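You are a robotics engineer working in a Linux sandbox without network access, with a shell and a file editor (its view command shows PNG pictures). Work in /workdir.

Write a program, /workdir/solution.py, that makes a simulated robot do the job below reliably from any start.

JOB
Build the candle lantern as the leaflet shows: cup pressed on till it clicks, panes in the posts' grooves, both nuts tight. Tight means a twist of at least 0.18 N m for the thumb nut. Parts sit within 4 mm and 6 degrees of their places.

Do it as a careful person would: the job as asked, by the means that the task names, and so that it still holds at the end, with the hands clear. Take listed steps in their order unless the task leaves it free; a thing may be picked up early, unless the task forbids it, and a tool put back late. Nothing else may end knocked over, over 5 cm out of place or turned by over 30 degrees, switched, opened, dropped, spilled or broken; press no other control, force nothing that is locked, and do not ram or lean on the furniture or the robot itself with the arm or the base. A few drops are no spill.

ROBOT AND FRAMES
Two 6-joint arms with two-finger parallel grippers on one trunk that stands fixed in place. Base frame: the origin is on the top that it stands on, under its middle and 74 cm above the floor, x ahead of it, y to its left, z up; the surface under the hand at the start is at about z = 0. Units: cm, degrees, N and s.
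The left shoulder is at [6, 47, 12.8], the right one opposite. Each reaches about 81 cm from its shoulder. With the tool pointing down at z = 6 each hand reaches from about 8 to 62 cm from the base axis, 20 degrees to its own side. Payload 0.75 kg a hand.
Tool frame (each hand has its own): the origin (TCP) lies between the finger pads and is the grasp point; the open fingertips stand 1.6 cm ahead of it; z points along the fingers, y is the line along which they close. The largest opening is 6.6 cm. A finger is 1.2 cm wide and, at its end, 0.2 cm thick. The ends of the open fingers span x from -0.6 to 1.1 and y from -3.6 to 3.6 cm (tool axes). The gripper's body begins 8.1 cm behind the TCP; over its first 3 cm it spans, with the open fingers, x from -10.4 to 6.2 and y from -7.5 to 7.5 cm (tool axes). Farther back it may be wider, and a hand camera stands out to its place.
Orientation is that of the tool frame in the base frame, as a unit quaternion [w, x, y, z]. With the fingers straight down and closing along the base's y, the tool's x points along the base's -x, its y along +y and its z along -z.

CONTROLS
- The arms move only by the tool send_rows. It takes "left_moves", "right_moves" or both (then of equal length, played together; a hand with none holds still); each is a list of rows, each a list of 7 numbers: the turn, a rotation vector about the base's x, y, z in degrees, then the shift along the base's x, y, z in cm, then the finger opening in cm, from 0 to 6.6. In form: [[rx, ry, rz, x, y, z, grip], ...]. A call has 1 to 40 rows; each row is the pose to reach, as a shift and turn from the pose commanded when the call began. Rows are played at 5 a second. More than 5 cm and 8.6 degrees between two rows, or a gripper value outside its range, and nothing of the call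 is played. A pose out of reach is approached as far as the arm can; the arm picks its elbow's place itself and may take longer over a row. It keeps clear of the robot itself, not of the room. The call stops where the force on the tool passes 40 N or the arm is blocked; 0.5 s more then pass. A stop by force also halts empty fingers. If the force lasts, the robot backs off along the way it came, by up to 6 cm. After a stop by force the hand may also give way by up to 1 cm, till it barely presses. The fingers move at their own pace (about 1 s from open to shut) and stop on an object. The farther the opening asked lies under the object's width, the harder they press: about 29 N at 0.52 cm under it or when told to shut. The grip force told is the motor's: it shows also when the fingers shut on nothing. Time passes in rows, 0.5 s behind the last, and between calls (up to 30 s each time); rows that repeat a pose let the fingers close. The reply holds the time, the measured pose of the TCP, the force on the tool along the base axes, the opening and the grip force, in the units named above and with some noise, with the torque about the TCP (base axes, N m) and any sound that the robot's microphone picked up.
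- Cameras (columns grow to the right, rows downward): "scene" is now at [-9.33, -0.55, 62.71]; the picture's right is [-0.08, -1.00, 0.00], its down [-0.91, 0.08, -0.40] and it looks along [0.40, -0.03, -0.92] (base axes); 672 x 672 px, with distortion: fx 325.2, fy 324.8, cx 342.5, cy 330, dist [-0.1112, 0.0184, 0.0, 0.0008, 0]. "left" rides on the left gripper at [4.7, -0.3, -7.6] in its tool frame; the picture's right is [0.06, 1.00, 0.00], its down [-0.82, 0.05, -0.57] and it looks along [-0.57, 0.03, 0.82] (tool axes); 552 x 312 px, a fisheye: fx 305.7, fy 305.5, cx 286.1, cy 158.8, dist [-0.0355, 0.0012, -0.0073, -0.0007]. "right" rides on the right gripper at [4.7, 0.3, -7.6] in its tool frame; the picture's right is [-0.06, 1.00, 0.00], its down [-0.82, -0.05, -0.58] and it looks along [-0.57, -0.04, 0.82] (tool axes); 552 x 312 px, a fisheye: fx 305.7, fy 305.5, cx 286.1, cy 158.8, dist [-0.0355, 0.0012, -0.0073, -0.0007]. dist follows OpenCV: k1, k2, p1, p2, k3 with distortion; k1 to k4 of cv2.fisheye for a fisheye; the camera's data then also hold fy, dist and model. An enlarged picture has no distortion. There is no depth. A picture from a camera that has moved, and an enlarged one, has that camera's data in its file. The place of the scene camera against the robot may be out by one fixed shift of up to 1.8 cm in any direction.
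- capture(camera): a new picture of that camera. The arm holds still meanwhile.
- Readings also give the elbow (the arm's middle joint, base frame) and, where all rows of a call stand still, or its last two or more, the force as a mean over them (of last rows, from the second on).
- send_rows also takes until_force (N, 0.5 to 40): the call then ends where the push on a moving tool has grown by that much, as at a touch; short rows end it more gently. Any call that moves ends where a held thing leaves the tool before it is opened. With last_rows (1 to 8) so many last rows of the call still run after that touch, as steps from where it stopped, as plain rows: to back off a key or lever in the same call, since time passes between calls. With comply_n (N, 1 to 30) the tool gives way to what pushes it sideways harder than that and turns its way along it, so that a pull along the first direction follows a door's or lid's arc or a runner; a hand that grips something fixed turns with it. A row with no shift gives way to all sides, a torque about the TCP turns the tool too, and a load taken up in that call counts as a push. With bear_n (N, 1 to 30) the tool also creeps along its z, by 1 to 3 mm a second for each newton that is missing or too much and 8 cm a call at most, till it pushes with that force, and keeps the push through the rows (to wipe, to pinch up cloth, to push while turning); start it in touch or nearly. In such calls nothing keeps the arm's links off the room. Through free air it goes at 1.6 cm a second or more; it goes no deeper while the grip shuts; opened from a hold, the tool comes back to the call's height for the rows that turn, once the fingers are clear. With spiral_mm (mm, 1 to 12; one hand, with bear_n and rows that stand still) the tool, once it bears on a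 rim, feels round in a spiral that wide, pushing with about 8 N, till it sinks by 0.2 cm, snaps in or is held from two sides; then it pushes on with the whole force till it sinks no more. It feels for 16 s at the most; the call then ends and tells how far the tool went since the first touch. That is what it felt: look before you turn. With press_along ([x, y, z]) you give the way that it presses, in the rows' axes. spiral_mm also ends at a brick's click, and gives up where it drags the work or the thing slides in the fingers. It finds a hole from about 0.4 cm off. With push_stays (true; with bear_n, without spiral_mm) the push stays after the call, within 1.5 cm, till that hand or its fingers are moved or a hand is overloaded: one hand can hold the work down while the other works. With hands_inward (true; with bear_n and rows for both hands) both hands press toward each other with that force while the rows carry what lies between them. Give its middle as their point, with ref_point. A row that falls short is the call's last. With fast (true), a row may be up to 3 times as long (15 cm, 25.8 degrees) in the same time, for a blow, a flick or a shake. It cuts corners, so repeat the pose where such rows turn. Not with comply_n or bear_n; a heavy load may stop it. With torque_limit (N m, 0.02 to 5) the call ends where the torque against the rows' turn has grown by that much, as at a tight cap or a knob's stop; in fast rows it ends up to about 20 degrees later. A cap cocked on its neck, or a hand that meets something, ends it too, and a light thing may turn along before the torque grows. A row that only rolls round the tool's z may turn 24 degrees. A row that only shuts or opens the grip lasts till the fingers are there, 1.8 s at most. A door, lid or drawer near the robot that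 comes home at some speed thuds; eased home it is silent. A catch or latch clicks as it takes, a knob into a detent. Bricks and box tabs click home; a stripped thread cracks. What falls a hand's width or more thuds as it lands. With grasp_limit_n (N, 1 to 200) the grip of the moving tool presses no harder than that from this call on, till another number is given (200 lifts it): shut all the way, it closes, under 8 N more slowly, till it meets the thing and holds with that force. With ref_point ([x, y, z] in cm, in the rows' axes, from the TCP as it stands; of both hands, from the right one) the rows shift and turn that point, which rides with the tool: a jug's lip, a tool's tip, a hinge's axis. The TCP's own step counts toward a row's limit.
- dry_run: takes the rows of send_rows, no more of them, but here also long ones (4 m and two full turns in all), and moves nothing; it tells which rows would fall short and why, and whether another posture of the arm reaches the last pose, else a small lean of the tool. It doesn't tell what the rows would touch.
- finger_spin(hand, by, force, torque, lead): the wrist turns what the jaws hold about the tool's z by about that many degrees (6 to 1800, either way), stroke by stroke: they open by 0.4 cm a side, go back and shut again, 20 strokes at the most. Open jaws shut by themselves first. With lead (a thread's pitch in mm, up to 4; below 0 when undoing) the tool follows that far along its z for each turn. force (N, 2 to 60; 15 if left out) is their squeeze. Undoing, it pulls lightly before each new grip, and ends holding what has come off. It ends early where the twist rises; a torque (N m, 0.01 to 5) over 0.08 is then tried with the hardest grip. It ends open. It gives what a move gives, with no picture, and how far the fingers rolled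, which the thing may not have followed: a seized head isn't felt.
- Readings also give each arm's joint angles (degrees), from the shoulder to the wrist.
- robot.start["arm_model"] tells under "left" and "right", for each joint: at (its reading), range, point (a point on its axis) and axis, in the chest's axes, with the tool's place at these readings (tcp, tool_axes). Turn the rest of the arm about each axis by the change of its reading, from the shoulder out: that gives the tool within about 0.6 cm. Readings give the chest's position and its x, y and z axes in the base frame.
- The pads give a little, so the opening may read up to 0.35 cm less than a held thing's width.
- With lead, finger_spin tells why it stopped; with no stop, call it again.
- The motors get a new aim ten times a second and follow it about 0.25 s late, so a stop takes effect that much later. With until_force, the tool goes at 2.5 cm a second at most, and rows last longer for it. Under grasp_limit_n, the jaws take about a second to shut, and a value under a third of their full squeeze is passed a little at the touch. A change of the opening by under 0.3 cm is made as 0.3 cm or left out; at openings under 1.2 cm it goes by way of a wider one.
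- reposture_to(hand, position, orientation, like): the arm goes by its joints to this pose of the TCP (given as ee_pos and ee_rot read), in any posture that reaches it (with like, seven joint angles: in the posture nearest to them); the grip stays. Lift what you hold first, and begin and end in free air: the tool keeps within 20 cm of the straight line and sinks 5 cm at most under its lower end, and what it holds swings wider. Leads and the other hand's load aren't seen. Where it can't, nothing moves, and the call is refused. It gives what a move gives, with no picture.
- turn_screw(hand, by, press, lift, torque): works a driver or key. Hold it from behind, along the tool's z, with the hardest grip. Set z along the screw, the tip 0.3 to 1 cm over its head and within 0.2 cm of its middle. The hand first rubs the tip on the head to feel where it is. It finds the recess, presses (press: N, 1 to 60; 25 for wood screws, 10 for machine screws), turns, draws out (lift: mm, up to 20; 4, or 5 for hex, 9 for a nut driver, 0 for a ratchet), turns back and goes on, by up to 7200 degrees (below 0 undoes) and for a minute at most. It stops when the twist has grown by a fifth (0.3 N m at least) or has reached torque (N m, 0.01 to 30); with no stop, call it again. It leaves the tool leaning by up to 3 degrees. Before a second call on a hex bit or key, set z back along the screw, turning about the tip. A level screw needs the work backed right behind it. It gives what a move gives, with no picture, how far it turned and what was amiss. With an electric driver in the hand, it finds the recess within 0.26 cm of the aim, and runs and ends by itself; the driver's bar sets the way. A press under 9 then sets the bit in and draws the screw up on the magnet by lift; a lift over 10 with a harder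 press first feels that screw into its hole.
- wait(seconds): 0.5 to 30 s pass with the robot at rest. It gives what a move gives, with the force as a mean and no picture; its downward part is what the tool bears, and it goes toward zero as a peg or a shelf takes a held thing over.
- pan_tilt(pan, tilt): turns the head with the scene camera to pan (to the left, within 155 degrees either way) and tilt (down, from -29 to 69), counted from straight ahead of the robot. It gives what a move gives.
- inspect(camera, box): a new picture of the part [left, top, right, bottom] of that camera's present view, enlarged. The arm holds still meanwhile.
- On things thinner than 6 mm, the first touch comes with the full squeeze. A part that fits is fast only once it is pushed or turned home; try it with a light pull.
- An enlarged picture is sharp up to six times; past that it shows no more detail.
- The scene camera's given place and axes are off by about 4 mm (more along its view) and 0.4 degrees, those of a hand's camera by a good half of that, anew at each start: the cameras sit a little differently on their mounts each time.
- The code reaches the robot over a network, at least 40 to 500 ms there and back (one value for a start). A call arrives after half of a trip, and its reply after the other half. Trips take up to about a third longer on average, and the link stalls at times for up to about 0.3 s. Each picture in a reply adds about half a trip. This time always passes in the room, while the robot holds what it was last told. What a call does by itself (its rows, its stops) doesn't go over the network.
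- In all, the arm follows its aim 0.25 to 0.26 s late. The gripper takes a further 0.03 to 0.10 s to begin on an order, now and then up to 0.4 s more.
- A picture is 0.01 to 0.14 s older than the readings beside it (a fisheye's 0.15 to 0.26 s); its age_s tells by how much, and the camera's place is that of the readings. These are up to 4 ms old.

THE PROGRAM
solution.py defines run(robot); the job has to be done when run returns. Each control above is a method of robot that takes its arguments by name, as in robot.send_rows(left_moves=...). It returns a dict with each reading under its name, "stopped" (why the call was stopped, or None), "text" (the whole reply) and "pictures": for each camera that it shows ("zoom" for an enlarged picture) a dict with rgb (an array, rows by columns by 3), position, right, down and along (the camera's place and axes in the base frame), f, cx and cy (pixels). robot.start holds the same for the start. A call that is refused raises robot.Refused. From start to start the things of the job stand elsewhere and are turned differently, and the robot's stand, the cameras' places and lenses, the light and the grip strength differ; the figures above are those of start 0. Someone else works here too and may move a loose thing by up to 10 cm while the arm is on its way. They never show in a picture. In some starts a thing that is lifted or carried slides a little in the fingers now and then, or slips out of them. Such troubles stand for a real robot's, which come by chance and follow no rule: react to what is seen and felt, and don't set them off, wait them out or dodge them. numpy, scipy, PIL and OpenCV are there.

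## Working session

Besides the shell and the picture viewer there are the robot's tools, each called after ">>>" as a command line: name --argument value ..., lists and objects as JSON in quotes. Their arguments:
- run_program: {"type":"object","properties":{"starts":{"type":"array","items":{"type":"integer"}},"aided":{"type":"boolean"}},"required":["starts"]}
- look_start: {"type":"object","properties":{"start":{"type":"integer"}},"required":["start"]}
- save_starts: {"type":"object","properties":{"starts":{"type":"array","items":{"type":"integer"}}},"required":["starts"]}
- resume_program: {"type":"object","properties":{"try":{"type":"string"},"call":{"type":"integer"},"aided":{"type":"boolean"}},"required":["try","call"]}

Start 0 reads:
t: 0.0
left_ee_pos: [28.79, 2.37, 26.15]
left_ee_rot: [-0.003, 0.003, 1.0, 0.008]
left_ft_force: [-0.8, 1.0, -0.4]
left_moment: [-0.06, 0.0, -0.02]
left_grip_width: 6.61
left_grip_force: 0.0
left_joint angles: [63.0, 41.8, 0.0, 18.3, 0.0, 120.9, 62.6]
left_elbow: [17.09, 25.21, 31.21]
right_ee_pos: [33.88, -34.46, 32.39]
right_ee_rot: [-0.006, -0.001, 1.0, -0.003]
right_ft_force: [-0.1, 1.1, 0.1]
right_moment: [0.0, -0.06, -0.03]
right_grip_width: 6.61
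right_grip_force: 0.1
right_joint angles: [24.2, -7.0, 0.0, 79.4, 0.0, 108.4, 24.1]
right_elbow: [8.1, -46.08, 43.29]
chest position: [-0.01, -0.02, 12.79]
chest axes: [[1.0, 0.0, 0.0], [0.0, 1.0, 0.0], [0.0, 0.0, 1.0]]
head pan, tilt: [-4.7, 66.2]
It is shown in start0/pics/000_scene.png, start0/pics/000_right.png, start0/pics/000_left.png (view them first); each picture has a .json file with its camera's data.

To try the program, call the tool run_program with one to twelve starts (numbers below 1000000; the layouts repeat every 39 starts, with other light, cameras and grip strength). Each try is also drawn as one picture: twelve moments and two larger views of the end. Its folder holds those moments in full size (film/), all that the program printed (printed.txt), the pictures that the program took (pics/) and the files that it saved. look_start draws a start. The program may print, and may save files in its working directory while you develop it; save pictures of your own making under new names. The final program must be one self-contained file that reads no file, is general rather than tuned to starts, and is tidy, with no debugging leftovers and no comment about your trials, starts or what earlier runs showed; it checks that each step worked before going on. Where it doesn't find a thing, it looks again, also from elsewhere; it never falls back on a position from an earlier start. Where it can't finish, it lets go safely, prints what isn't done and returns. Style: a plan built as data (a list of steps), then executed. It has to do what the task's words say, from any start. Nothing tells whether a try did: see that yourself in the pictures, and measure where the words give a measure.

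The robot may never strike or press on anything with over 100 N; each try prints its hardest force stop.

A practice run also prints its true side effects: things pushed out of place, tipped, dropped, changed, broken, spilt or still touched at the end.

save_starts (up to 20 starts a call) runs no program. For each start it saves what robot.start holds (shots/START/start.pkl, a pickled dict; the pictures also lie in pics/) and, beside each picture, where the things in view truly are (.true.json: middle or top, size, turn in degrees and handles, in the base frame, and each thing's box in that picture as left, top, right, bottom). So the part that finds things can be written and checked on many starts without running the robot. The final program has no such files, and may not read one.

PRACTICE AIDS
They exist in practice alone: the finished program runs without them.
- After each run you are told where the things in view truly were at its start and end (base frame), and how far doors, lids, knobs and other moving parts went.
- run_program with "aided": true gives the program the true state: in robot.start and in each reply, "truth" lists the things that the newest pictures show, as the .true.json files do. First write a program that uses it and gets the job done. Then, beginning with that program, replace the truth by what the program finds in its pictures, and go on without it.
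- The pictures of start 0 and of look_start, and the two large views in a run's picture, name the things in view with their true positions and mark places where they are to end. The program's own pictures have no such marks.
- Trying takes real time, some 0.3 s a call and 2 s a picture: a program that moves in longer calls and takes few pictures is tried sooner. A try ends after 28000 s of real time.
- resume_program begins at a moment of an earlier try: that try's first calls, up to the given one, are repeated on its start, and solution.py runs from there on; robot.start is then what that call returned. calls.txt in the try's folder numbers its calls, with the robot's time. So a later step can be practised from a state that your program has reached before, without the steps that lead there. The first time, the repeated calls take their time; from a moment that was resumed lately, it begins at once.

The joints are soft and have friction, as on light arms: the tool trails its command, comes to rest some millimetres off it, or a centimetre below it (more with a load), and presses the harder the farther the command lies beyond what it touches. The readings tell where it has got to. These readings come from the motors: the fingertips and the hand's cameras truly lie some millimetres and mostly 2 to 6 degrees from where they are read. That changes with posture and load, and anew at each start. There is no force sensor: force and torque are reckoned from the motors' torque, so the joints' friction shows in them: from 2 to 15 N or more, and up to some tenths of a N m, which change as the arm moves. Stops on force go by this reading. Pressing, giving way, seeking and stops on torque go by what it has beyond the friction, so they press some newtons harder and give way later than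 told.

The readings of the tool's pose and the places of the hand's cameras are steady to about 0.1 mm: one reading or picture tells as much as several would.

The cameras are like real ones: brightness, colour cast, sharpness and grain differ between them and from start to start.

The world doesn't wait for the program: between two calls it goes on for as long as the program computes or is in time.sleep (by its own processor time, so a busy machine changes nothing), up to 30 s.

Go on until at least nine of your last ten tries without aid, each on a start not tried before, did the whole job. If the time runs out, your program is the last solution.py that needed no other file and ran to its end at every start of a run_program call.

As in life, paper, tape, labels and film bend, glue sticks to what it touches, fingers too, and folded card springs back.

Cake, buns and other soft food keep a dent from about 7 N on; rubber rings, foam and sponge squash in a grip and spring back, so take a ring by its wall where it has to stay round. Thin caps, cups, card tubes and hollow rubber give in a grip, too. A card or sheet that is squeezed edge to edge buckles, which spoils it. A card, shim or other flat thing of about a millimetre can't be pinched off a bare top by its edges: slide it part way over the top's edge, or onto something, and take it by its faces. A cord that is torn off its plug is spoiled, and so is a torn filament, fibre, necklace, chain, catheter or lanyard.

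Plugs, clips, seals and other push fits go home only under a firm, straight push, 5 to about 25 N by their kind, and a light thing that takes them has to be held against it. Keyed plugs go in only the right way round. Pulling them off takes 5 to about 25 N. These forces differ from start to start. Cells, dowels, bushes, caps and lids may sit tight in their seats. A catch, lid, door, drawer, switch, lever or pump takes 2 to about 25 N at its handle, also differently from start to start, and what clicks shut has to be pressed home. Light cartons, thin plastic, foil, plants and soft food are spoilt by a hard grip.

```bash
cd /workdir; ls -laR . | head -50; nproc; free -g; python3 -c "import cv2, scipy, numpy; print(cv2.__version__, scipy.__version__, numpy.__version__)"; pip list 2>/dev/null
```

```text
.:
total 16
drwxr-xr-x  4 agent agent 4096 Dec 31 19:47 .
drwxr-xr-x 22 root  root  4096 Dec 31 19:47 ..
drwxr-xr-x  2 agent agent 4096 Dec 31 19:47 pics
drwxr-xr-x  3 agent agent 4096 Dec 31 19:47 start0

./pics:
total 8
drwxr-xr-x 2 agent agent 4096 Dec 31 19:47 .
drwxr-xr-x 4 agent agent 4096 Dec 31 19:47 ..

./start0:
total 12
drwxr-xr-x 3 agent agent 4096 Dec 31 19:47 .
drwxr-xr-x 4 agent agent 4096 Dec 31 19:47 ..
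drwxr-xr-x 2 agent agent 4096 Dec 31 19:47 pics

./start0/pics:
total 1156
drwxr-xr-x 2 agent agent   4096 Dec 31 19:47 .
drwxr-xr-x 3 agent agent   4096 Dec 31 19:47 ..
-rw-r--r-- 1 agent agent    269 Jan  1  1970 000_left.json
-rw-r--r-- 1 agent agent 240643 Jan  1  1970 000_left.png
-rw-r--r-- 1 agent agent    276 Jan  1  1970 000_right.json
-rw-r--r-- 1 agent agent 215955 Jan  1  1970 000_right.png
-rw-r--r-- 1 agent agent    270 Jan  1  1970 000_scene.json
-rw-r--r-- 1 agent agent 703902 Jan  1  1970 000_scene.png
2
               total        used        free      shared  buff/cache   available
Mem:               3           0           3           0           0           3
Swap:              0           0           0
4.12.0 1.16.1 2.3.5
```

View /workdir/start0/pics/000_scene.png

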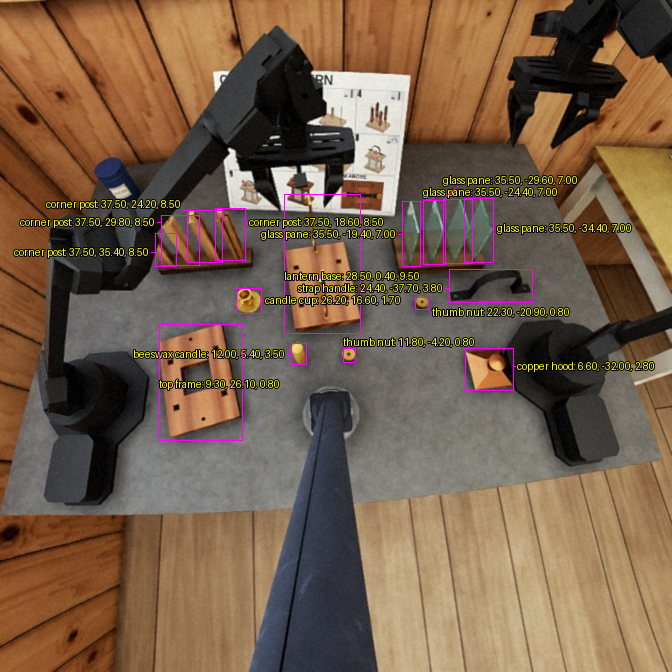

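View /workdir/start0/pics/000_right.png

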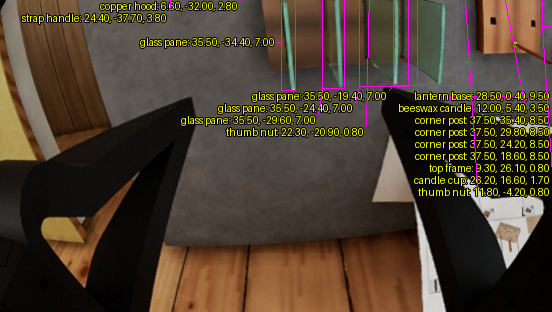

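View /workdir/start0/pics/000_left.png

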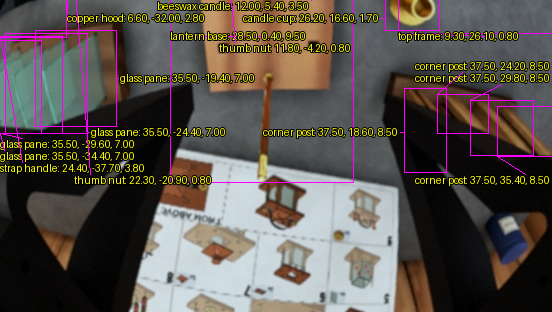

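>>> save_starts --starts '[0,1,2,3,4,5,6,7,8,9,10,11,12,13,14,15,16,17,18,19]'

```text
shots/0: start.pkl, pics/000_scene.true.json, pics/000_right.true.json, pics/000_left.true.json
shots/1: start.pkl, pics/000_scene.true.json, pics/000_right.true.json, pics/000_left.true.json
shots/2: start.pkl, pics/000_scene.true.json, pics/000_right.true.json, pics/000_left.true.json
shots/3: start.pkl, pics/000_scene.true.json, pics/000_right.true.json, pics/000_left.true.json
shots/4: start.pkl, pics/000_scene.true.json, pics/000_right.true.json, pics/000_left.true.json
shots/5: start.pkl, pics/000_scene.true.json, pics/000_right.true.json, pics/000_left.true.json
shots/6: start.pkl, pics/000_scene.true.json, pics/000_right.true.json, pics/000_left.true.json
shots/7: start.pkl, pics/000_scene.true.json, pics/000_right.true.json, pics/000_left.true.json
shots/8: start.pkl, pics/000_scene.true.json, pics/000_right.true.json, pics/000_left.true.json
shots/9: start.pkl, pics/000_scene.true.json, pics/000_right.true.json, pics/000_left.true.json
shots/10: start.pkl, pics/000_scene.true.json, pics/000_right.true.json, pics/000_left.true.json
shots/11: start.pkl, pics/000_scene.true.json, pics/000_right.true.json, pics/000_left.true.json
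shots/12: start.pkl, pics/000_scene.true.json, pics/000_right.true.json, pics/000_left.true.json
shots/13: start.pkl, pics/000_scene.true.json, pics/000_right.true.json, pics/000_left.true.json
shots/14: start.pkl, pics/000_scene.true.json, pics/000_right.true.json, pics/000_left.true.json
shots/15: start.pkl, pics/000_scene.true.json, pics/000_right.true.json, pics/000_left.true.json
shots/16: start.pkl, pics/000_scene.true.json, pics/000_right.true.json, pics/000_left.true.json
shots/17: start.pkl, pics/000_scene.true.json, pics/000_right.true.json, pics/000_left.true.json
shots/18: start.pkl, pics/000_scene.true.json, pics/000_right.true.json, pics/000_left.true.json
shots/19: start.pkl, pics/000_scene.true.json, pics/000_right.true.json, pics/000_left.true.json
```

```bash
cd /workdir; cat start0/pics/*.json; ls -R shots | head -30; cat shots/0/pics/*scene*.true.json
```

```text
{"position": [24.11, 1.9, 33.73], "right": [-0.0542, 0.9985, 0.0142], "down": [0.82, 0.0364, 0.5712], "along": [0.5698, 0.0426, -0.8207], "f": 305.7, "cx": 286.1, "cy": 158.8, "fy": 305.5, "dist": [-0.0355, 0.0012, -0.0073, -0.0007], "model": "fisheye", "age_s": 0.179}{"position": [29.33, -34.17, 40.05], "right": [0.0593, 0.9982, -0.0083], "down": [0.8224, -0.0441, 0.5673], "along": [0.5659, -0.0405, -0.8234], "f": 305.7, "cx": 286.1, "cy": 158.8, "fy": 305.5, "dist": [-0.0355, 0.0012, -0.0073, -0.0007], "model": "fisheye", "age_s": 0.194}{"position": [-9.33, -0.55, 62.71], "right": [-0.0828, -0.9966, 0.0], "down": [-0.912, 0.0758, -0.4032], "along": [0.4018, -0.0334, -0.9151], "f": 325.2, "cx": 342.5, "cy": 330.0, "fy": 324.8, "dist": [-0.1112, 0.0184, 0.0, 0.0008, 0], "model": "radial", "age_s": 0.122}shots:
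0
1
10
11
12
13
14
15
16
17
18
19
2
3
4
5
6
7
8
9

shots/0:
pics
start.pkl

shots/0/pics:
000_left.json
000_left.png
000_left.true.json
{"time_s": 0.0, "things": [{"name": "lantern base", "centre": [28.5, 0.4, 9.5], "size": [20.0, 13.6, 19.0], "yaw": 5.0, "tilt": 0, "foot_top_z": [0.0, 19.0], "box": [284, 194, 360, 333]}, {"name": "beeswax candle", "centre": [12.0, 5.4, 3.5], "size": [2.1, 2.0, 7.0], "yaw": -111.0, "tilt": 0, "foot_top_z": [0.0, 7.0], "box": [291, 343, 306, 364]}, {"name": "corner post", "centre": [37.5, 35.4, 8.5], "size": [2.2, 2.2, 16.0], "yaw": -90.0, "tilt": 0, "foot_top_z": [0.5, 16.5], "box": [155, 233, 176, 266]}, {"name": "glass pane", "centre": [35.5, -19.4, 7.0], "size": [8.3, 0.3, 12.9], "yaw": 0.0, "tilt": 1, "foot_top_z": [0.5, 13.4], "box": [402, 201, 420, 266]}, {"name": "corner post", "centre": [37.5, 29.8, 8.5], "size": [2.2, 2.2, 16.0], "yaw": 0.0, "tilt": 0, "foot_top_z": [0.5, 16.5], "box": [161, 215, 199, 265]}, {"name": "glass pane", "centre": [35.5, -24.4, 7.0], "size": [8.3, 0.3, 12.9], "yaw": 0.0, "tilt": 1, "foot_top_z": [0.5, 13.4], "box": [423, 200, 445, 264]}, {"name": "corner post", "centre": [37.5, 24.2, 8.5], "size": [2.2, 2.2, 16.0], "yaw": -90.0, "tilt": 0, "foot_top_z": [0.5, 16.5], "box": [187, 210, 222, 262]}, {"name": "glass pane", "centre": [35.5, -29.6, 7.0], "size": [8.3, 0.3, 12.9], "yaw": 0.0, "tilt": 1, "foot_top_z": [0.5, 13.4], "box": [443, 199, 472, 263]}, {"name": "corner post", "centre": [37.5, 18.6, 8.5], "size": [2.2, 2.2, 16.0], "yaw": 180.0, "tilt": 0, "foot_top_z": [0.5, 16.5], "box": [215, 208, 245, 260]}, {"name": "glass pane", "centre": [35.5, -34.4, 7.0], "size": [8.3, 0.3, 12.9], "yaw": 0.0, "tilt": 1, "foot_top_z": [0.5, 13.4], "box": [464, 198, 493, 262]}, {"name": "top frame", "centre": [9.3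, 26.1, 0.8], "size": [20.0, 13.6, 1.6], "yaw": 14.0, "tilt": 0, "foot_top_z": [0.0, 1.6], "box": [159, 324, 242, 440]}, {"name": "copper hood", "centre": [6.6, -32.0, 2.8], "size": [7.8, 7.8, 5.6], "yaw": 91.0, "tilt": 0, "foot_top_z": [0.0, 5.6], "box": [465, 348, 513, 390]}, {"name": "strap handle", "centre": [24.4, -37.7, 3.8], "size": [19.4, 2.2, 7.7], "yaw": -87.0, "tilt": 0, "foot_top_z": [0.0, 7.7], "box": [449, 269, 532, 302]}, {"name": "candle cup", "centre": [26.2, 16.6, 1.7], "size": [5.6, 5.6, 3.4], "yaw": 82.0, "tilt": 0, "foot_top_z": [0.0, 3.4], "box": [236, 288, 261, 313]}, {"name": "thumb nut", "centre": [11.8, -4.2, 0.8], "size": [2.5, 2.5, 1.6], "yaw": -74.0, "tilt": 0, "foot_top_z": [0.0, 1.6], "box": [343, 348, 355, 362]}, {"name": "thumb nut", "centre": [22.3, -20.9, 0.8], "size": [2.5, 2.5, 1.6], "yaw": -57.0, "tilt": 0, "foot_top_z": [0.0, 1.6], "box": [415, 297, 428, 309]}]}
```

>>> save_starts --starts '[20,21,22,23,24,25,26,27,28,29,30,31,32,33,34,35,36,37,38]'

```text
shots/20: start.pkl, pics/000_scene.true.json, pics/000_right.true.json, pics/000_left.true.json
shots/21: start.pkl, pics/000_scene.true.json, pics/000_right.true.json, pics/000_left.true.json
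shots/22: start.pkl, pics/000_scene.true.json, pics/000_right.true.json, pics/000_left.true.json
shots/23: start.pkl, pics/000_scene.true.json, pics/000_right.true.json, pics/000_left.true.json
shots/24: start.pkl, pics/000_scene.true.json, pics/000_right.true.json, pics/000_left.true.json
shots/25: start.pkl, pics/000_scene.true.json, pics/000_right.true.json, pics/000_left.true.json
shots/26: start.pkl, pics/000_scene.true.json, pics/000_right.true.json, pics/000_left.true.json
shots/27: start.pkl, pics/000_scene.true.json, pics/000_right.true.json, pics/000_left.true.json
shots/28: start.pkl, pics/000_scene.true.json, pics/000_right.true.json, pics/000_left.true.json
shots/29: start.pkl, pics/000_scene.true.json, pics/000_right.true.json, pics/000_left.true.json
shots/30: start.pkl, pics/000_scene.true.json, pics/000_right.true.json, pics/000_left.true.json
shots/31: start.pkl, pics/000_scene.true.json, pics/000_right.true.json, pics/000_left.true.json
shots/32: start.pkl, pics/000_scene.true.json, pics/000_right.true.json, pics/000_left.true.json
shots/33: start.pkl, pics/000_scene.true.json, pics/000_right.true.json, pics/000_left.true.json
shots/34: start.pkl, pics/000_scene.true.json, pics/000_right.true.json, pics/000_left.true.json
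shots/35: start.pkl, pics/000_scene.true.json, pics/000_right.true.json, pics/000_left.true.json
shots/36: start.pkl, pics/000_scene.true.json, pics/000_right.true.json, pics/000_left.true.json
shots/37: start.pkl, pics/000_scene.true.json, pics/000_right.true.json, pics/000_left.true.json
shots/38: start.pkl, pics/000_scene.true.json, pics/000_right.true.json, pics/000_left.true.json
```

```bash
cd /workdir; python3 -c "
import pickle
s=pickle.load(open('shots/0/start.pkl','rb'))
for k,v in s.items():
    if k=='pictures':
        for c,p in v.items(): print(c,{a:(b if a!='rgb' else b.shape) for a,b in p.items()})
    else: print(k,':',v)
"
```

```text
stopped : None
text : t: 0.0
left_ee_pos: [28.79, 2.37, 26.15]
left_ee_rot: [-0.003, 0.003, 1.0, 0.008]
left_ft_force: [-0.8, 1.0, -0.4]
left_moment: [-0.06, 0.0, -0.02]
left_grip_width: 6.61
left_grip_force: 0.0
left_joint angles: [63.0, 41.8, 0.0, 18.3, 0.0, 120.9, 62.6]
left_elbow: [17.09, 25.21, 31.21]
right_ee_pos: [33.88, -34.46, 32.39]
right_ee_rot: [-0.006, -0.001, 1.0, -0.003]
right_ft_force: [-0.1, 1.1, 0.1]
right_moment: [0.0, -0.06, -0.03]
right_grip_width: 6.61
right_grip_force: 0.1
right_joint angles: [24.2, -7.0, 0.0, 79.4, 0.0, 108.4, 24.1]
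right_elbow: [8.1, -46.08, 43.29]
chest position: [-0.01, -0.02, 12.79]
chest axes: [[1.0, 0.0, 0.0], [0.0, 1.0, 0.0], [0.0, 0.0, 1.0]]
head pan, tilt: [-4.7, 66.2]
t : 0.0
left_ee_pos : [28.79, 2.37, 26.15]
left_ee_rot : [-0.003, 0.003, 1.0, 0.008]
left_ft_force : [-0.8, 1.0, -0.4]
left_moment : [-0.06, 0.0, -0.02]
left_grip_width : 6.61
left_grip_force : 0.0
left_joint angles : [63.0, 41.8, 0.0, 18.3, 0.0, 120.9, 62.6]
left_elbow : [17.09, 25.21, 31.21]
right_ee_pos : [33.88, -34.46, 32.39]
right_ee_rot : [-0.006, -0.001, 1.0, -0.003]
right_ft_force : [-0.1, 1.1, 0.1]
right_moment : [0.0, -0.06, -0.03]
right_grip_width : 6.61
right_grip_force : 0.1
right_joint angles : [24.2, -7.0, 0.0, 79.4, 0.0, 108.4, 24.1]
right_elbow : [8.1, -46.08, 43.29]
chest position : [-0.01, -0.02, 12.79]
chest axes : [[1.0, 0.0, 0.0], [0.0, 1.0, 0.0], [0.0, 0.0, 1.0]]
head pan, tilt : [-4.7, 66.2]
scene {'position': array([-9.33, -0.55, 62.71]), 'right': array([-0.0828, -0.9966,  0.    ]), 'down': array([-0.912 ,  0.0758, -0.4032]), 'along': array([ 0.4018, -0.0334, -0.9151]), 'f': 325.2, 'cx': 342.5, 'cy': 330.0, 'fy': 324.8, 'dist': array([-0.1112,  0.0184,  0.    ,  0.0008,  0.    ]), 'model': 'radial', 'age_s': 0.122, 'rgb': (672, 672, 3)}
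right {'position': array([ 29.33, -34.17,  40.05]), 'right': array([ 0.0593,  0.9982, -0.0083]), 'down': array([ 0.8224, -0.0441,  0.5673]), 'along': array([ 0.5659, -0.0405, -0.8234]), 'f': 305.7, 'cx': 286.1, 'cy': 158.8, 'fy': 305.5, 'dist': array([-0.0355,  0.0012, -0.0073, -0.0007]), 'model': 'fisheye', 'age_s': 0.194, 'rgb': (312, 552, 3)}
left {'position': array([24.11,  1.9 , 33.73]), 'right': array([-0.0542,  0.9985,  0.0142]), 'down': array([0.82  , 0.0364, 0.5712]), 'along': array([ 0.5698,  0.0426, -0.8207]), 'f': 305.7, 'cx': 286.1, 'cy': 158.8, 'fy': 305.5, 'dist': array([-0.0355,  0.0012, -0.0073, -0.0007]), 'model': 'fisheye', 'age_s': 0.179, 'rgb': (312, 552, 3)}
arm_model : {'left': {'at': [62.97, 41.85, 0.0, 18.27, -0.01, 120.88, 62.65], 'range': [[-175.0, 175.0], [-104.0, 70.0], [0.0, 0.0], [2.0, 178.0], [-175.0, 175.0], [-105.0, 126.0], [-175.0, 175.0]], 'point': [[6.0, 47.0, -4.8], [6.0, 47.0, 0.0], [6.0, 47.0, 0.0], [17.11, 25.22, 18.38], [24.99, 9.77, 28.34], [28.93, 2.05, 33.32], [28.85, 2.21, 22.85]], 'axis': [[0.0, 0.0, -1.0], [0.8908, 0.4544, 0.0], [0.0, 0.0, 0.0], [0.8908, 0.4544, 0.0], [-0.394, 0.7724, -0.4982], [0.8908, 0.4545, 0.0001], [0.0079, -0.0156, 0.9998]], 'slides': [False, False, False, False, False, False, False], 'tcp': [28.78, 2.36, 13.35], 'tool_axes': [[-1.0, 0.0048, 0.0072], [0.0049, 0.9999, 0.0156], [-0.0071, 0.0156, -0.9999]]}, 'right': {'at': [24.23, -6.98, 0.0, 79.41, -0.02, 108.37, 24.11], 'range': [[-175.0, 175.0], [-104.0, 70.0], [0.0, 0.0], [2.0, 178.0], [-175.0, 175.0], [-105.0, 126.0], [-175.0, 175.0]], 'point': [[6.0, -47.0, -4.8], [6.0, -47.0, 0.0], [6.0, -47.0, 0.0], [8.07, -46.07, 30.5], [25.46, -38.24, 36.54], [34.15, -34.33, 39.56], [34.02, -34.4, 29.08]], 'axis': [[0.0, 0.0, 1.0], [-0.4104, 0.9119, 0.0], [0.0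, 0.0, 0.0], [-0.4104, 0.9119, 0.0], [0.8694, 0.3913, 0.3018], [-0.4103, 0.9119, -0.0003], [-0.0127, -0.0061, -0.9999]], 'slides': [False, False, False, False, False, False, False], 'tcp': [33.9, -34.45, 19.59], 'tool_axes': [[-0.9999, -0.0011, 0.0119], [-0.0012, 1.0, -0.0061], [-0.0119, -0.0061, -0.9999]]}}
```

```bash
cd /workdir; cat > tab.py <<'E'
import json,pickle
import numpy as np
for i in range(39):
    t=json.load(open(f'shots/{i}/pics/000_scene.true.json'))['things']
    s=pickle.load(open(f'shots/{i}/start.pkl','rb'))
    print(i,'L',s['left_ee_pos'],'R',s['right_ee_pos'],s['head pan, tilt'],'cam',s['pictures']['scene']['position'], s['arm_model']['left']['point'][0])
    d={}
    for x in t: d.setdefault(x['name'],[]).append(x)
    print('   ',' | '.join(n.split()[-1]+' '+' '.join('(%.1f,%.1f,%d)'%(x['centre'][0],x['centre'][1],x['yaw']) for x in l) for n,l in sorted(d.items())))
E
python3 tab.py | head -40; python3 - <<'E'
import json
d={}
for i in range(39):
    for x in json.load(open(f'/workdir/shots/{i}/pics/000_scene.true.json'))['things']:
        d.setdefault(x['name'],set()).add((tuple(x['size']),tuple(x['foot_top_z'])))
for k,v in d.items(): print(k,v)
E
```

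```text
0 L [28.79, 2.37, 26.15] R [33.88, -34.46, 32.39] [-4.7, 66.2] cam [-9.33 -0.55 62.71] [6.0, 47.0, -4.8]
    candle (12.0,5.4,-111) | cup (26.2,16.6,82) | hood (6.6,-32.0,91) | post (37.5,35.4,-90) (37.5,29.8,0) (37.5,24.2,-90) (37.5,18.6,180) | pane (35.5,-19.4,0) (35.5,-24.4,0) (35.5,-29.6,0) (35.5,-34.4,0) | base (28.5,0.4,5) | handle (24.4,-37.7,-87) | nut (11.8,-4.2,-74) (22.3,-20.9,-57) | frame (9.3,26.1,14)
1 L [34.02, 9.18, 21.86] R [29.49, -19.43, 26.09] [2.0, 53.0] cam [-7.44  0.3  64.48] [6.0, 47.0, -4.8]
    candle (19.1,32.9,107) | cup (36.1,-6.9,132) | hood (15.7,-1.1,-1) | post (47.5,45.4,-90) (47.5,39.8,0) (47.5,34.2,-90) (47.5,28.6,180) | pane (45.5,-9.4,0) (45.5,-14.4,0) (45.5,-19.6,0) (45.5,-24.4,0) | base (33.3,12.0,-96) | handle (28.6,-32.2,-136) | nut (53.5,-31.9,101) (47.7,-37.5,-11) | frame (32.1,40.2,88)
2 L [34.75, 5.63, 21.75] R [32.43, -26.3, 21.99] [-0.5, 61.4] cam [-8.59e+00 -6.00e-02  6.33e+01] [6.0, 47.0, -4.8]
    candle (47.4,-20.9,-68) | cup (6.9,-15.4,24) | hood (28.1,-14.6,20) | post (42.5,40.4,-90) (42.5,34.8,0) (42.5,29.2,-90) (42.5,23.6,180) | pane (40.5,-14.4,0) (40.5,-19.4,0) (40.5,-24.6,0) (40.5,-29.4,0) | base (29.5,9.0,-1) | handle (37.3,-39.6,152) | nut (15.0,-32.3,-18) (22.1,-30.3,-139) | frame (18.1,28.8,176)
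3 L [32.6, 13.41, 25.12] R [30.84, -17.04, 27.78] [14.1, 62.3] cam [-8.94  1.77 63.19] [6.0, 47.0, -4.8]
    candle (20.2,4.3,67) | cup (55.4,11.0,-175) | hood (18.1,-25.0,-103) | post (47.5,45.4,-90) (47.5,39.8,0) (47.5,34.2,-90) (47.5,28.6,180) | pane (45.5,-9.4,0) (45.5,-14.4,0) (45.5,-19.6,0) (45.5,-24.4,0) | base (37.8,9.9,-89) | handle (31.9,-18.5,100) | nut (37.8,23.3,-63) (24.2,-11.8,-30) | frame (29.2,44.3,-84)
4 L [33.63, 10.53, 21.85] R [32.58, -13.56, 24.45] [1.7, 60.4] cam [-8.43  0.22 63.44] [6.0, 47.0, -4.8]
    candle (15.6,2.0,65) | cup (32.5,-9.2,-95) | hood (15.5,-34.1,-116) | post (47.5,45.4,-90) (47.5,39.8,0) (47.5,34.2,-90) (47.5,28.6,180) | pane (45.5,-9.4,0) (45.5,-14.4,0) (45.5,-19.6,0) (45.5,-24.4,0) | base (38.7,10.0,-90) | handle (36.9,-2.7,0) | nut (28.1,17.6,-47) (26.1,-17.5,49) | frame (24.0,32.5,-82)
5 L [39.49, 46.95, 20.32] R [36.84, -44.21, 31.66] [-6.3, 64.3] cam [-9.05 -0.76 62.94] [6.0, 47.0, -4.8]
    candle (14.0,-1.1,154) | cup (12.7,-19.2,74) | hood (24.9,-26.6,123) | post (42.5,30.4,-90) (42.5,24.8,0) (42.5,19.2,-90) (42.5,13.6,180) | pane (40.5,-24.4,0) (40.5,-29.4,0) (40.5,-34.6,0) (40.5,-39.4,0) | base (31.1,-0.7,-163) | handle (29.8,-45.3,-92) | nut (24.4,-13.4,17) (43.1,-49.9,27) | frame (13.7,26.9,-157)
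6 L [28.79, 0.08, 21.78] R [27.68, -31.43, 34.19] [-2.8, 60.5] cam [-8.46 -0.37 63.42] [6.0, 47.0, -4.8]
    candle (-0.2,-20.8,-116) | cup (10.5,9.7,-143) | hood (9.3,-9.0,21) | post (37.5,35.4,-90) (37.5,29.8,0) (37.5,24.2,-90) (37.5,18.6,180) | pane (35.5,-19.4,0) (35.5,-24.4,0) (35.5,-29.6,0) (35.5,-34.4,0) | base (27.8,-1.3,-66) | handle (27.0,-42.6,156) | nut (6.3,-27.2,90) (21.7,-28.0,59) | frame (12.9,28.6,-163)
7 L [33.46, 10.88, 21.79] R [30.72, -17.37, 27.29] [8.4, 51.6] cam [-7.36  1.28 64.69] [6.0, 47.0, -4.8]
    candle (28.2,3.4,130) | cup (24.5,20.3,-65) | hood (31.4,-6.8,27) | post (47.5,45.4,-90) (47.5,39.8,0) (47.5,34.2,-90) (47.5,28.6,180) | pane (45.5,-9.4,0) (45.5,-14.4,0) (45.5,-19.6,0) (45.5,-24.4,0) | base (39.5,10.0,-90) | handle (24.5,-17.7,-18) | nut (55.3,5.6,-42) (41.9,-37.6,64) | frame (31.4,37.2,106)
8 L [27.92, 7.35, 27.64] R [32.71, -26.08, 27.83] [2.7, 59.8] cam [-8.35  0.37 63.52] [6.0, 47.0, -4.8]
    candle (30.4,-26.3,69) | cup (24.4,-0.4,-106) | hood (6.1,-22.1,36) | post (42.5,35.4,-90) (42.5,29.8,0) (42.5,24.2,-90) (42.5,18.6,180) | pane (40.5,-19.4,0) (40.5,-24.4,0) (40.5,-29.6,0) (40.5,-34.4,0) | base (41.4,2.2,-98) | handle (23.8,-19.6,-93) | nut (31.3,-15.7,-24) (48.0,-22.0,-43) | frame (13.2,23.2,71)
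9 L [33.48, 10.91, 21.82] R [32.47, -13.72, 21.86] [10.2, 63.5] cam [-9.01  1.26 63.04] [6.0, 47.0, -4.8]
    candle (23.2,15.1,-57) | cup (12.8,10.2,-124) | hood (30.7,-15.8,91) | post (47.5,45.4,-90) (47.5,39.8,0) (47.5,34.2,-90) (47.5,28.6,180) | pane (45.5,-9.4,0) (45.5,-14.4,0) (45.5,-19.6,0) (45.5,-24.4,0) | base (37.6,9.2,-95) | handle (7.3,-13.2,-6) | nut (50.4,-1.3,175) (21.8,-20.2,23) | frame (22.6,29.6,175)
10 L [34.75, 5.88, 21.79] R [29.93, -18.85, 29.14] [7.9, 58.3] cam [-8.21  1.08 63.71] [6.0, 47.0, -4.8]
    candle (19.5,-25.1,160) | cup (48.4,2.8,-167) | hood (31.4,-23.6,-161) | post (47.5,35.4,-90) (47.5,29.8,0) (47.5,24.2,-90) (47.5,18.6,180) | pane (45.5,-19.4,0) (45.5,-24.4,0) (45.5,-29.6,0) (45.5,-34.4,0) | base (26.9,5.8,-163) | handle (55.8,-25.5,-90) | nut (22.8,-30.6,29) (41.5,-12.6,129) | frame (25.1,36.8,55)
11 L [34.57, 6.95, 21.74] R [34.5, -23.5, 26.19] [-0.2, 49.7] cam [-7.020e+00 -3.000e-02  6.499e+01] [6.0, 47.0, -4.8]
    candle (22.6,-26.3,9) | cup (41.0,16.8,-16) | hood (18.7,-1.3,105) | post (47.5,35.4,-90) (47.5,29.8,0) (47.5,24.2,-90) (47.5,18.6,180) | pane (45.5,-19.4,0) (45.5,-24.4,0) (45.5,-29.6,0) (45.5,-34.4,0) | base (46.0,-2.7,-114) | handle (46.3,-45.3,167) | nut (30.1,-15.5,-128) (57.2,-21.2,1) | frame (25.9,28.9,-74)
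12 L [35.0, 68.81, 20.89] R [36.84, -19.6, 21.93] [6.3, 55.0] cam [-7.75  0.91 64.18] [6.0, 47.0, -4.8]
    candle (31.2,6.3,87) | cup (30.5,17.9,-3) | hood (26.6,-1.8,-171) | post (47.5,45.4,-90) (47.5,39.8,0) (47.5,34.2,-90) (47.5,28.6,180) | pane (45.5,-9.4,0) (45.5,-14.4,0) (45.5,-19.6,0) (45.5,-24.4,0) | base (45.1,6.5,92) | handle (54.6,-21.1,-95) | nut (32.5,-26.1,-161) (16.2,-24.7,143) | frame (32.8,35.4,81)
13 L [34.78, 5.69, 24.01] R [28.75, -20.56, 29.88] [9.5, 61.5] cam [-8.69  1.23 63.29] [6.0, 47.0, -4.8]
    candle (38.1,34.1,36) | cup (25.7,-2.2,-93) | hood (10.3,-11.0,-142) | post (42.5,45.4,-90) (42.5,39.8,0) (42.5,34.2,-90) (42.5,28.6,180) | pane (40.5,-9.4,0) (40.5,-14.4,0) (40.5,-19.6,0) (40.5,-24.4,0) | base (42.0,5.3,59) | handle (26.4,-31.6,1) | nut (19.6,4.4,-51) (31.0,-19.9,89) | frame (24.3,42.7,87)
14 L [34.34, 7.96, 21.79] R [31.56, -27.46, 29.84] [-2.1, 58.6] cam [-8.18 -0.29 63.67] [6.0, 47.0, -4.8]
    candle (17.0,-12.5,42) | cup (17.3,10.2,-54) | hood (25.4,-28.8,88) | post (47.5,35.4,-90) (47.5,29.8,0) (47.5,24.2,-90) (47.5,18.6,180) | pane (45.5,-19.4,0) (45.5,-24.4,0) (45.5,-29.6,0) (45.5,-34.4,0) | base (46.4,2.4,67) | handle (36.3,-45.9,179) | nut (31.7,-38.1,70) (62.8,-18.4,119) | frame (24.2,30.1,-44)
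15 L [32.89, 12.83, 25.31] R [32.5, -13.56, 21.9] [1.2, 51.4] cam [-7.24  0.19 64.72] [6.0, 47.0, -4.8]
    candle (9.5,-16.7,-107) | cup (34.1,44.4,-50) | hood (22.6,-33.7,-89) | post (42.5,40.4,-90) (42.5,34.8,0) (42.5,29.2,-90) (42.5,23.6,180) | pane (40.5,-14.4,0) (40.5,-19.4,0) (40.5,-24.6,0) (40.5,-29.4,0) | base (43.1,9.0,100) | handle (17.7,1.7,-116) | nut (50.3,-17.1,63) (30.0,-8.1,-29) | frame (19.0,22.0,4)
16 L [34.88, 5.2, 21.74] R [39.65, -31.52, 26.22] [-7.6, 53.2] cam [-7.53 -1.14 64.45] [6.0, 47.0, -4.8]
    candle (17.8,-18.8,-112) | cup (15.5,6.5,75) | hood (26.1,-7.5,-4) | post (47.5,35.4,-90) (47.5,29.8,0) (47.5,24.2,-90) (47.5,18.6,180) | pane (45.5,-19.4,0) (45.5,-24.4,0) (45.5,-29.6,0) (45.5,-34.4,0) | base (45.1,4.7,-2) | handle (28.3,-47.3,-81) | nut (62.5,-29.2,-74) (47.8,-11.2,163) | frame (19.4,28.3,-76)
17 L [34.84, 5.24, 21.75] R [36.56, -32.12, 26.05] [-6.7, 60.6] cam [-8.51 -0.88 63.41] [6.0, 47.0, -4.8]
    candle (25.6,-25.7,-102) | cup (24.9,11.0,-98) | hood (28.2,-17.5,76) | post (47.5,35.4,-90) (47.5,29.8,0) (47.5,24.2,-90) (47.5,18.6,180) | pane (45.5,-19.4,0) (45.5,-24.4,0) (45.5,-29.6,0) (45.5,-34.4,0) | base (40.8,2.9,-77) | handle (33.3,-49.1,5) | nut (34.9,-33.1,-15) (24.1,-3.4,-64) | frame (24.3,28.4,110)
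18 L [35.1, 3.37, 21.77] R [32.16, -33.63, 32.16] [1.2, 52.2] cam [-7.33  0.17 64.6 ] [6.0, 47.0, -4.8]
    candle (21.4,0.6,129) | cup (50.2,-9.6,41) | hood (41.9,-46.9,175) | post (47.5,35.4,-90) (47.5,29.8,0) (47.5,24.2,-90) (47.5,18.6,180) | pane (45.5,-19.4,0) (45.5,-24.4,0) (45.5,-29.6,0) (45.5,-34.4,0) | base (43.2,4.8,-13) | handle (26.2,-29.7,112) | nut (14.7,2.1,159) (29.3,-43.9,179) | frame (20.8,27.6,133)
19 L [39.55, 46.91, 21.48] R [39.17, -31.77, 21.97] [-3.8, 59.0] cam [-8.25 -0.51 63.63] [6.0, 47.0, -4.8]
    candle (9.5,-8.8,-150) | cup (13.6,1.3,-180) | hood (0.0,-31.3,12) | post (37.5,35.4,-90) (37.5,29.8,0) (37.5,24.2,-90) (37.5,18.6,180) | pane (35.5,-19.4,0) (35.5,-24.4,0) (35.5,-29.6,0) (35.5,-34.4,0) | base (31.8,0.8,-32) | handle (24.6,-38.9,-92) | nut (44.5,-31.0,140) (24.9,-20.7,99) | frame (16.4,29.7,17)
lantern base {((20.0, 13.6, 19.0), (0.0, 19.0))}
beeswax candle {((2.1, 2.0, 7.0), (0.0, 7.0))}
corner post {((2.2, 2.2, 16.0), (0.5, 16.5))}
glass pane {((8.3, 0.3, 12.9), (0.5, 13.4))}
top frame {((20.0, 13.6, 1.6), (0.0, 1.6))}
copper hood {((7.8, 7.8, 5.6), (0.0, 5.6))}
strap handle {((19.4, 2.2, 7.7), (0.0, 7.7))}
candle cup {((5.6, 5.6, 3.4), (0.0, 3.4))}
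thumb nut {((2.5, 2.5, 1.6), (0.0, 1.6))}
```

```bash
cd /workdir; python3 - <<'E'
from PIL import Image
import pickle
for k in range(2):
    W=Image.new('RGB',(4*500,3*380))
    for j in range(12):
        i=k*12+j
        s=pickle.load(open(f'shots/{i}/start.pkl','rb'))
        im=Image.fromarray(s['pictures']['scene']['rgb']).crop((20,40,652,520)).resize((500,380))
        W.paste(im,((j%4)*500,(j//4)*380))
    W.save(f'pics/m{k}.png')
E
```

```text
(no output)
```

View /workdir/pics/m0.png

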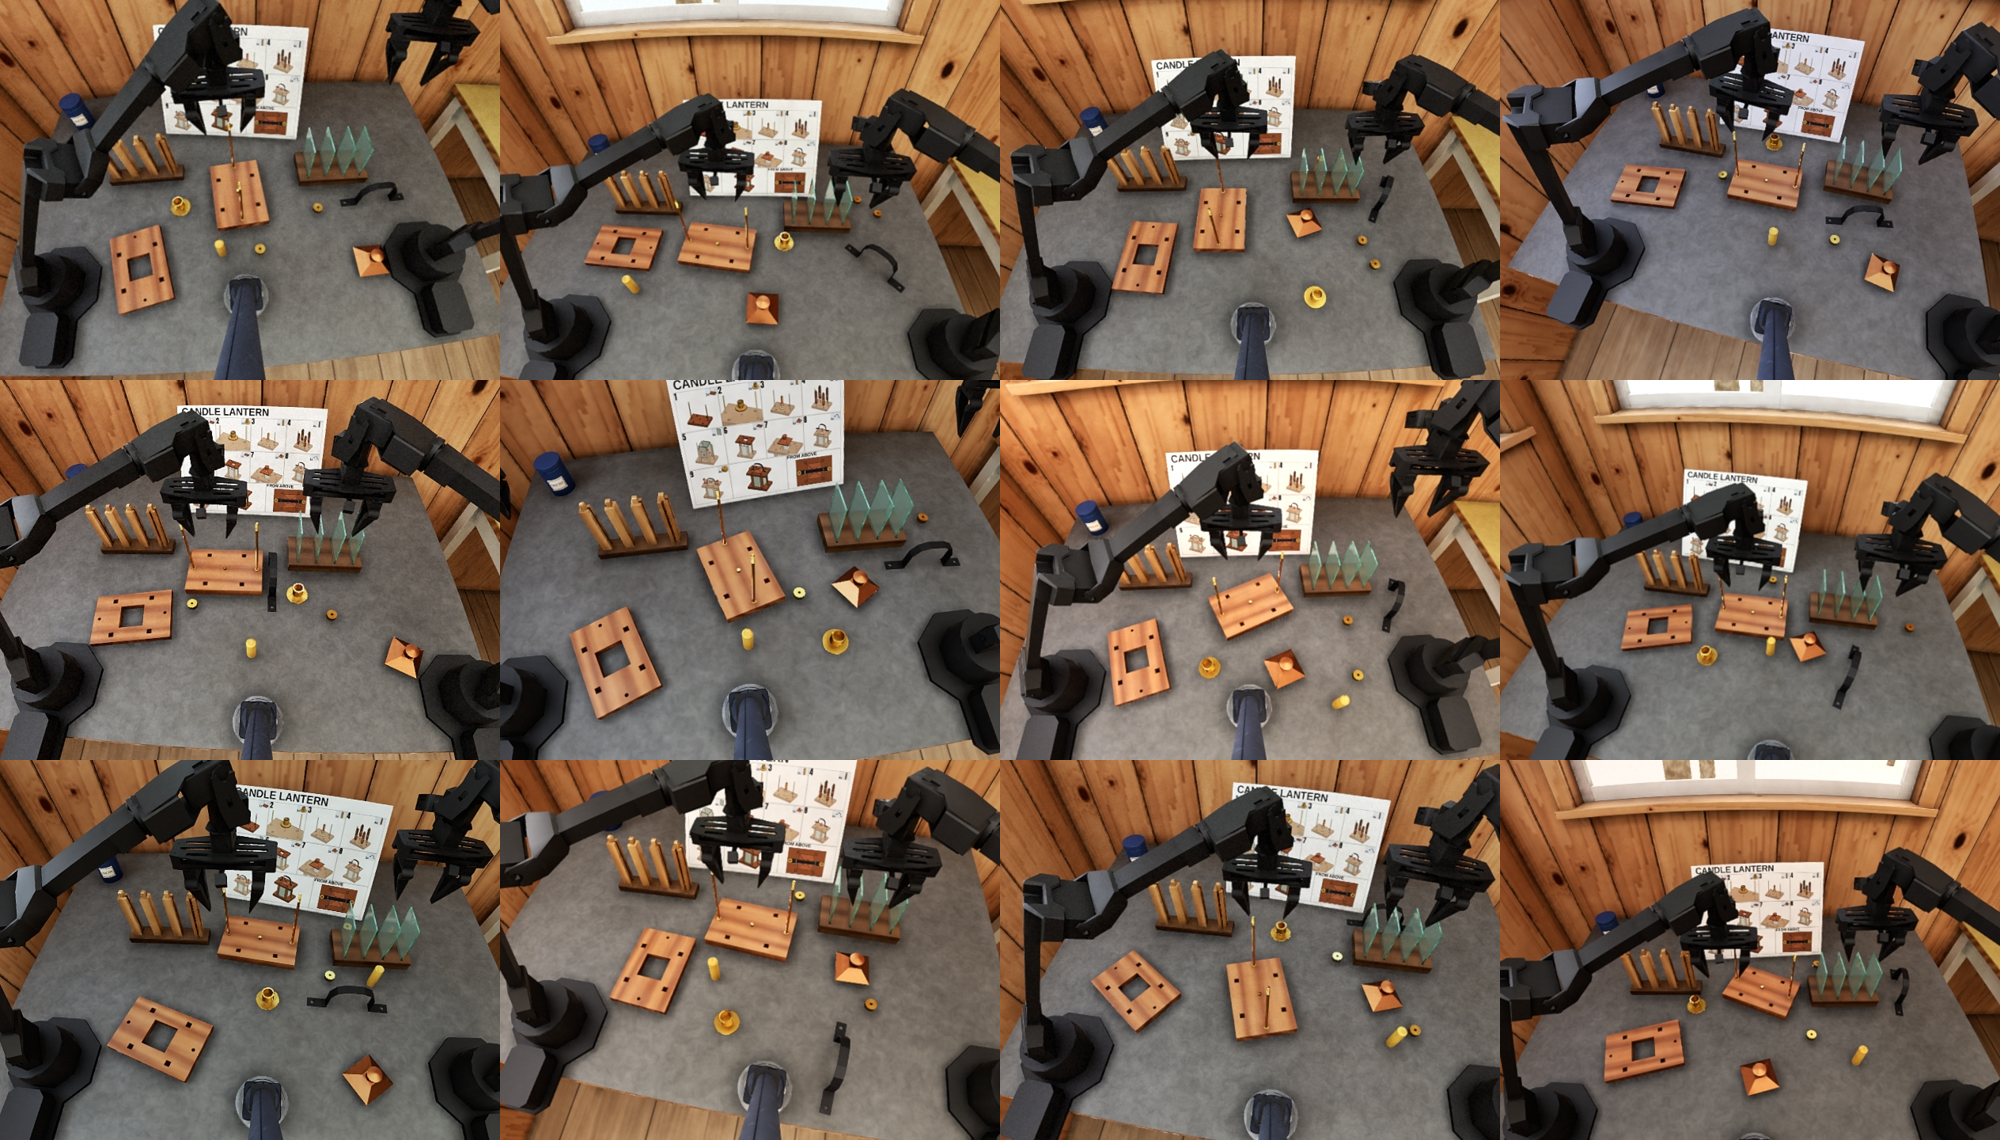

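```bash
cd /workdir; cat > solution.py <<'E'
import numpy as np, cv2
def run(robot):
    print([m for m in dir(robot) if not m.startswith('_')])
    boxes=[(235,30,475,230),(240,40,360,160),(345,30,465,150),(250,110,370,230),(355,100,475,220),
           (130,170,270,310),(420,150,560,290),(255,190,395,350),(100,320,240,480),(380,230,500,350),(400,330,480,410),(500,200,612,312)]
    for b in boxes:
        r=robot.inspect(camera='scene',box=list(b))
        p=r['pictures']['zoom']
        print({k:(v if k!='rgb' else v.shape) for k,v in p.items()})
    print(r['text'])
E
```

```text
(no output)
```

>>> run_program --starts '[5]'

```text
start 5: the program ran to its end; ended at 1 s after 12 calls; force stops 0; side effects: none; picture: runs/003_start5/film.png
truly, at the start (base frame, cm): lantern base middle [31.1, -0.7, 9.5], turned -163.0 degrees; beeswax candle middle [14.0, -1.1, 3.5], turned 154.0 degrees; corner post middle [42.5, 30.4, 8.5], turned -90.0 degrees; glass pane middle [40.5, -24.4, 7.0], turned 0.0 degrees; corner post middle [42.5, 24.8, 8.5], turned 0.0 degrees; glass pane middle [40.5, -29.4, 7.0], turned 0.0 degrees; corner post middle [42.5, 19.2, 8.5], turned -90.0 degrees; glass pane middle [40.5, -34.6, 7.0], turned 0.0 degrees; corner post middle [42.5, 13.6, 8.5], turned 180.0 degrees; glass pane middle [40.5, -39.4, 7.0], turned 0.0 degrees; top frame middle [13.7, 26.9, 0.8], turned -157.0 degrees; copper hood middle [24.9, -26.6, 2.8], turned 123.0 degrees; strap handle middle [29.8, -45.3, 3.8], turned -92.0 degrees; candle cup middle [12.7, -19.2, 1.7], turned 74.0 degrees; thumb nut middle [24.4, -13.4, 0.8], turned 17.0 degrees; thumb nut middle [43.1, -49.9, 0.8], turned 27.0 degrees
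truly, at the end (base frame, cm): lantern base middle [31.1, -0.7, 9.5], turned -163.0 degrees; beeswax candle middle [14.0, -1.1, 3.5], turned 154.0 degrees; corner post middle [42.5, 30.4, 8.5], turned -90.0 degrees; glass pane middle [40.5, -24.4, 7.0], turned 0.0 degrees; corner post middle [42.5, 24.8, 8.5], turned 0.0 degrees; glass pane middle [40.5, -29.4, 7.0], turned 0.0 degrees; corner post middle [42.5, 19.2, 8.5], turned -90.0 degrees; glass pane middle [40.5, -34.6, 7.0], turned 0.0 degrees; corner post middle [42.5, 13.6, 8.5], turned 180.0 degrees; glass pane middle [40.5, -39.4, 7.0], turned 0.0 degrees; top frame middle [13.7, 26.9, 0.8], turned -157.0 degrees; copper hood middle [24.9, -26.6, 2.8], turned 123.0 degrees; strap handle middle [29.8, -45.3, 3.8], turned -92.0 degrees; candle cup middle [12.7, -19.2, 1.7], turned 74.0 degrees; thumb nut middle [24.4, -13.4, 0.8], turned 17.0 degrees; thumb nut middle [43.1, -49.9, 0.8], turned 27.0 degrees
0.109, -0.994,  0.   ]), 'down': array([-0.8955,  0.0982, -0.4342]), 'along': array([ 0.4316, -0.0473, -0.9008]), 'f': 1925.8, 'cx': 12.7, 'cy': 1558.5, 'age_s': 0.022, 'rgb': (672, 672, 3)}
{'position': array([-9.05, -0.76, 62.94]), 'right': array([-0.109, -0.994,  0.   ]), 'down': array([-0.8955,  0.0982, -0.4342]), 'along': array([ 0.4316, -0.0473, -0.9008]), 'f': 2090.9, 'cx': 514.0, 'cy': 1198.4, 'age_s': 0.021, 'rgb': (672, 672, 3)}
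{'position': array([-9.05, -0.76, 62.94]), 'right': array([-0.109, -0.994,  0.   ]), 'down': array([-0.8955,  0.0982, -0.4342]), 'along': array([ 0.4316, -0.0473, -0.9008]), 'f': 2052.2, 'cx': -52.9, 'cy': 1240.8, 'age_s': 0.045, 'rgb': (672, 672, 3)}
{'position': array([-9.05, -0.76, 62.94]), 'right': array([-0.109, -0.994,  0.   ]), 'down': array([-0.8955,  0.0982, -0.4342]), 'along': array([ 0.4316, -0.0473, -0.9008]), 'f': 1779.2, 'cx': 995.2, 'cy': 755.5, 'age_s': 0.044, 'rgb': (672, 672, 3)}
{'position': array([-9.05, -0.76, 62.94]), 'right': array([-0.109, -0.994,  0.   ]), 'down': array([-0.8955,  0.0982, -0.4342]), 'along': array([ 0.4316, -0.0473, -0.9008]), 'f': 1769.0, 'cx': -344.3, 'cy': 846.1, 'age_s': 0.034, 'rgb': (672, 672, 3)}
{'position': array([-9.05, -0.76, 62.94]), 'right': array([-0.109, -0.994,  0.   ]), 'down': array([-0.8955,  0.0982, -0.4342]), 'along': array([ 0.4316, -0.0473, -0.9008]), 'f': 1650.3, 'cx': 410.3, 'cy': 588.9, 'age_s': 0.014, 'rgb': (672, 672, 3)}
{'position': array([-9.05, -0.76, 62.94]), 'right': array([-0.109, -0.994,  0.   ]), 'down': array([-0.8955,  0.0982, -0.4342]), 'along': array([ 0.4316, -0.0473, -0.9008]), 'f': 1583.6, 'cx': 1050.0, 'cy': 41.3, 'age_s': 0.014, 'rgb': (672, 672, 3)}
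{'position': array([-9.05, -0.76, 62.94]), 'right': array([-0.109, -0.994,  0.   ]), 'down': array([-0.8955,  0.0982, -0.4342]), 'along': array([ 0.4316, -0.0473, -0.9008]), 'f': 2175.9, 'cx': -204.1, 'cy': 559.1, 'age_s': 0.037, 'rgb': (672, 672, 3)}
{'position': array([-9.05, -0.76, 62.94]), 'right': array([-0.109, -0.994,  0.   ]), 'down': array([-0.8955,  0.0982, -0.4342]), 'along': array([ 0.4316, -0.0473, -0.9008]), 'f': 3271.6, 'cx': -470.5, 'cy': 3.1, 'age_s': 0.037, 'rgb': (672, 672, 3)}
{'position': array([-9.05, -0.76, 62.94]), 'right': array([-0.109, -0.994,  0.   ]), 'down': array([-0.8955,  0.0982, -0.4342]), 'along': array([ 0.4316, -0.0473, -0.9008]), 'f': 2121.1, 'cx': -848.4, 'cy': 751.6, 'age_s': 0.027, 'rgb': (672, 672, 3)}
5.30 times; it has an f, cx and cy of its own
```

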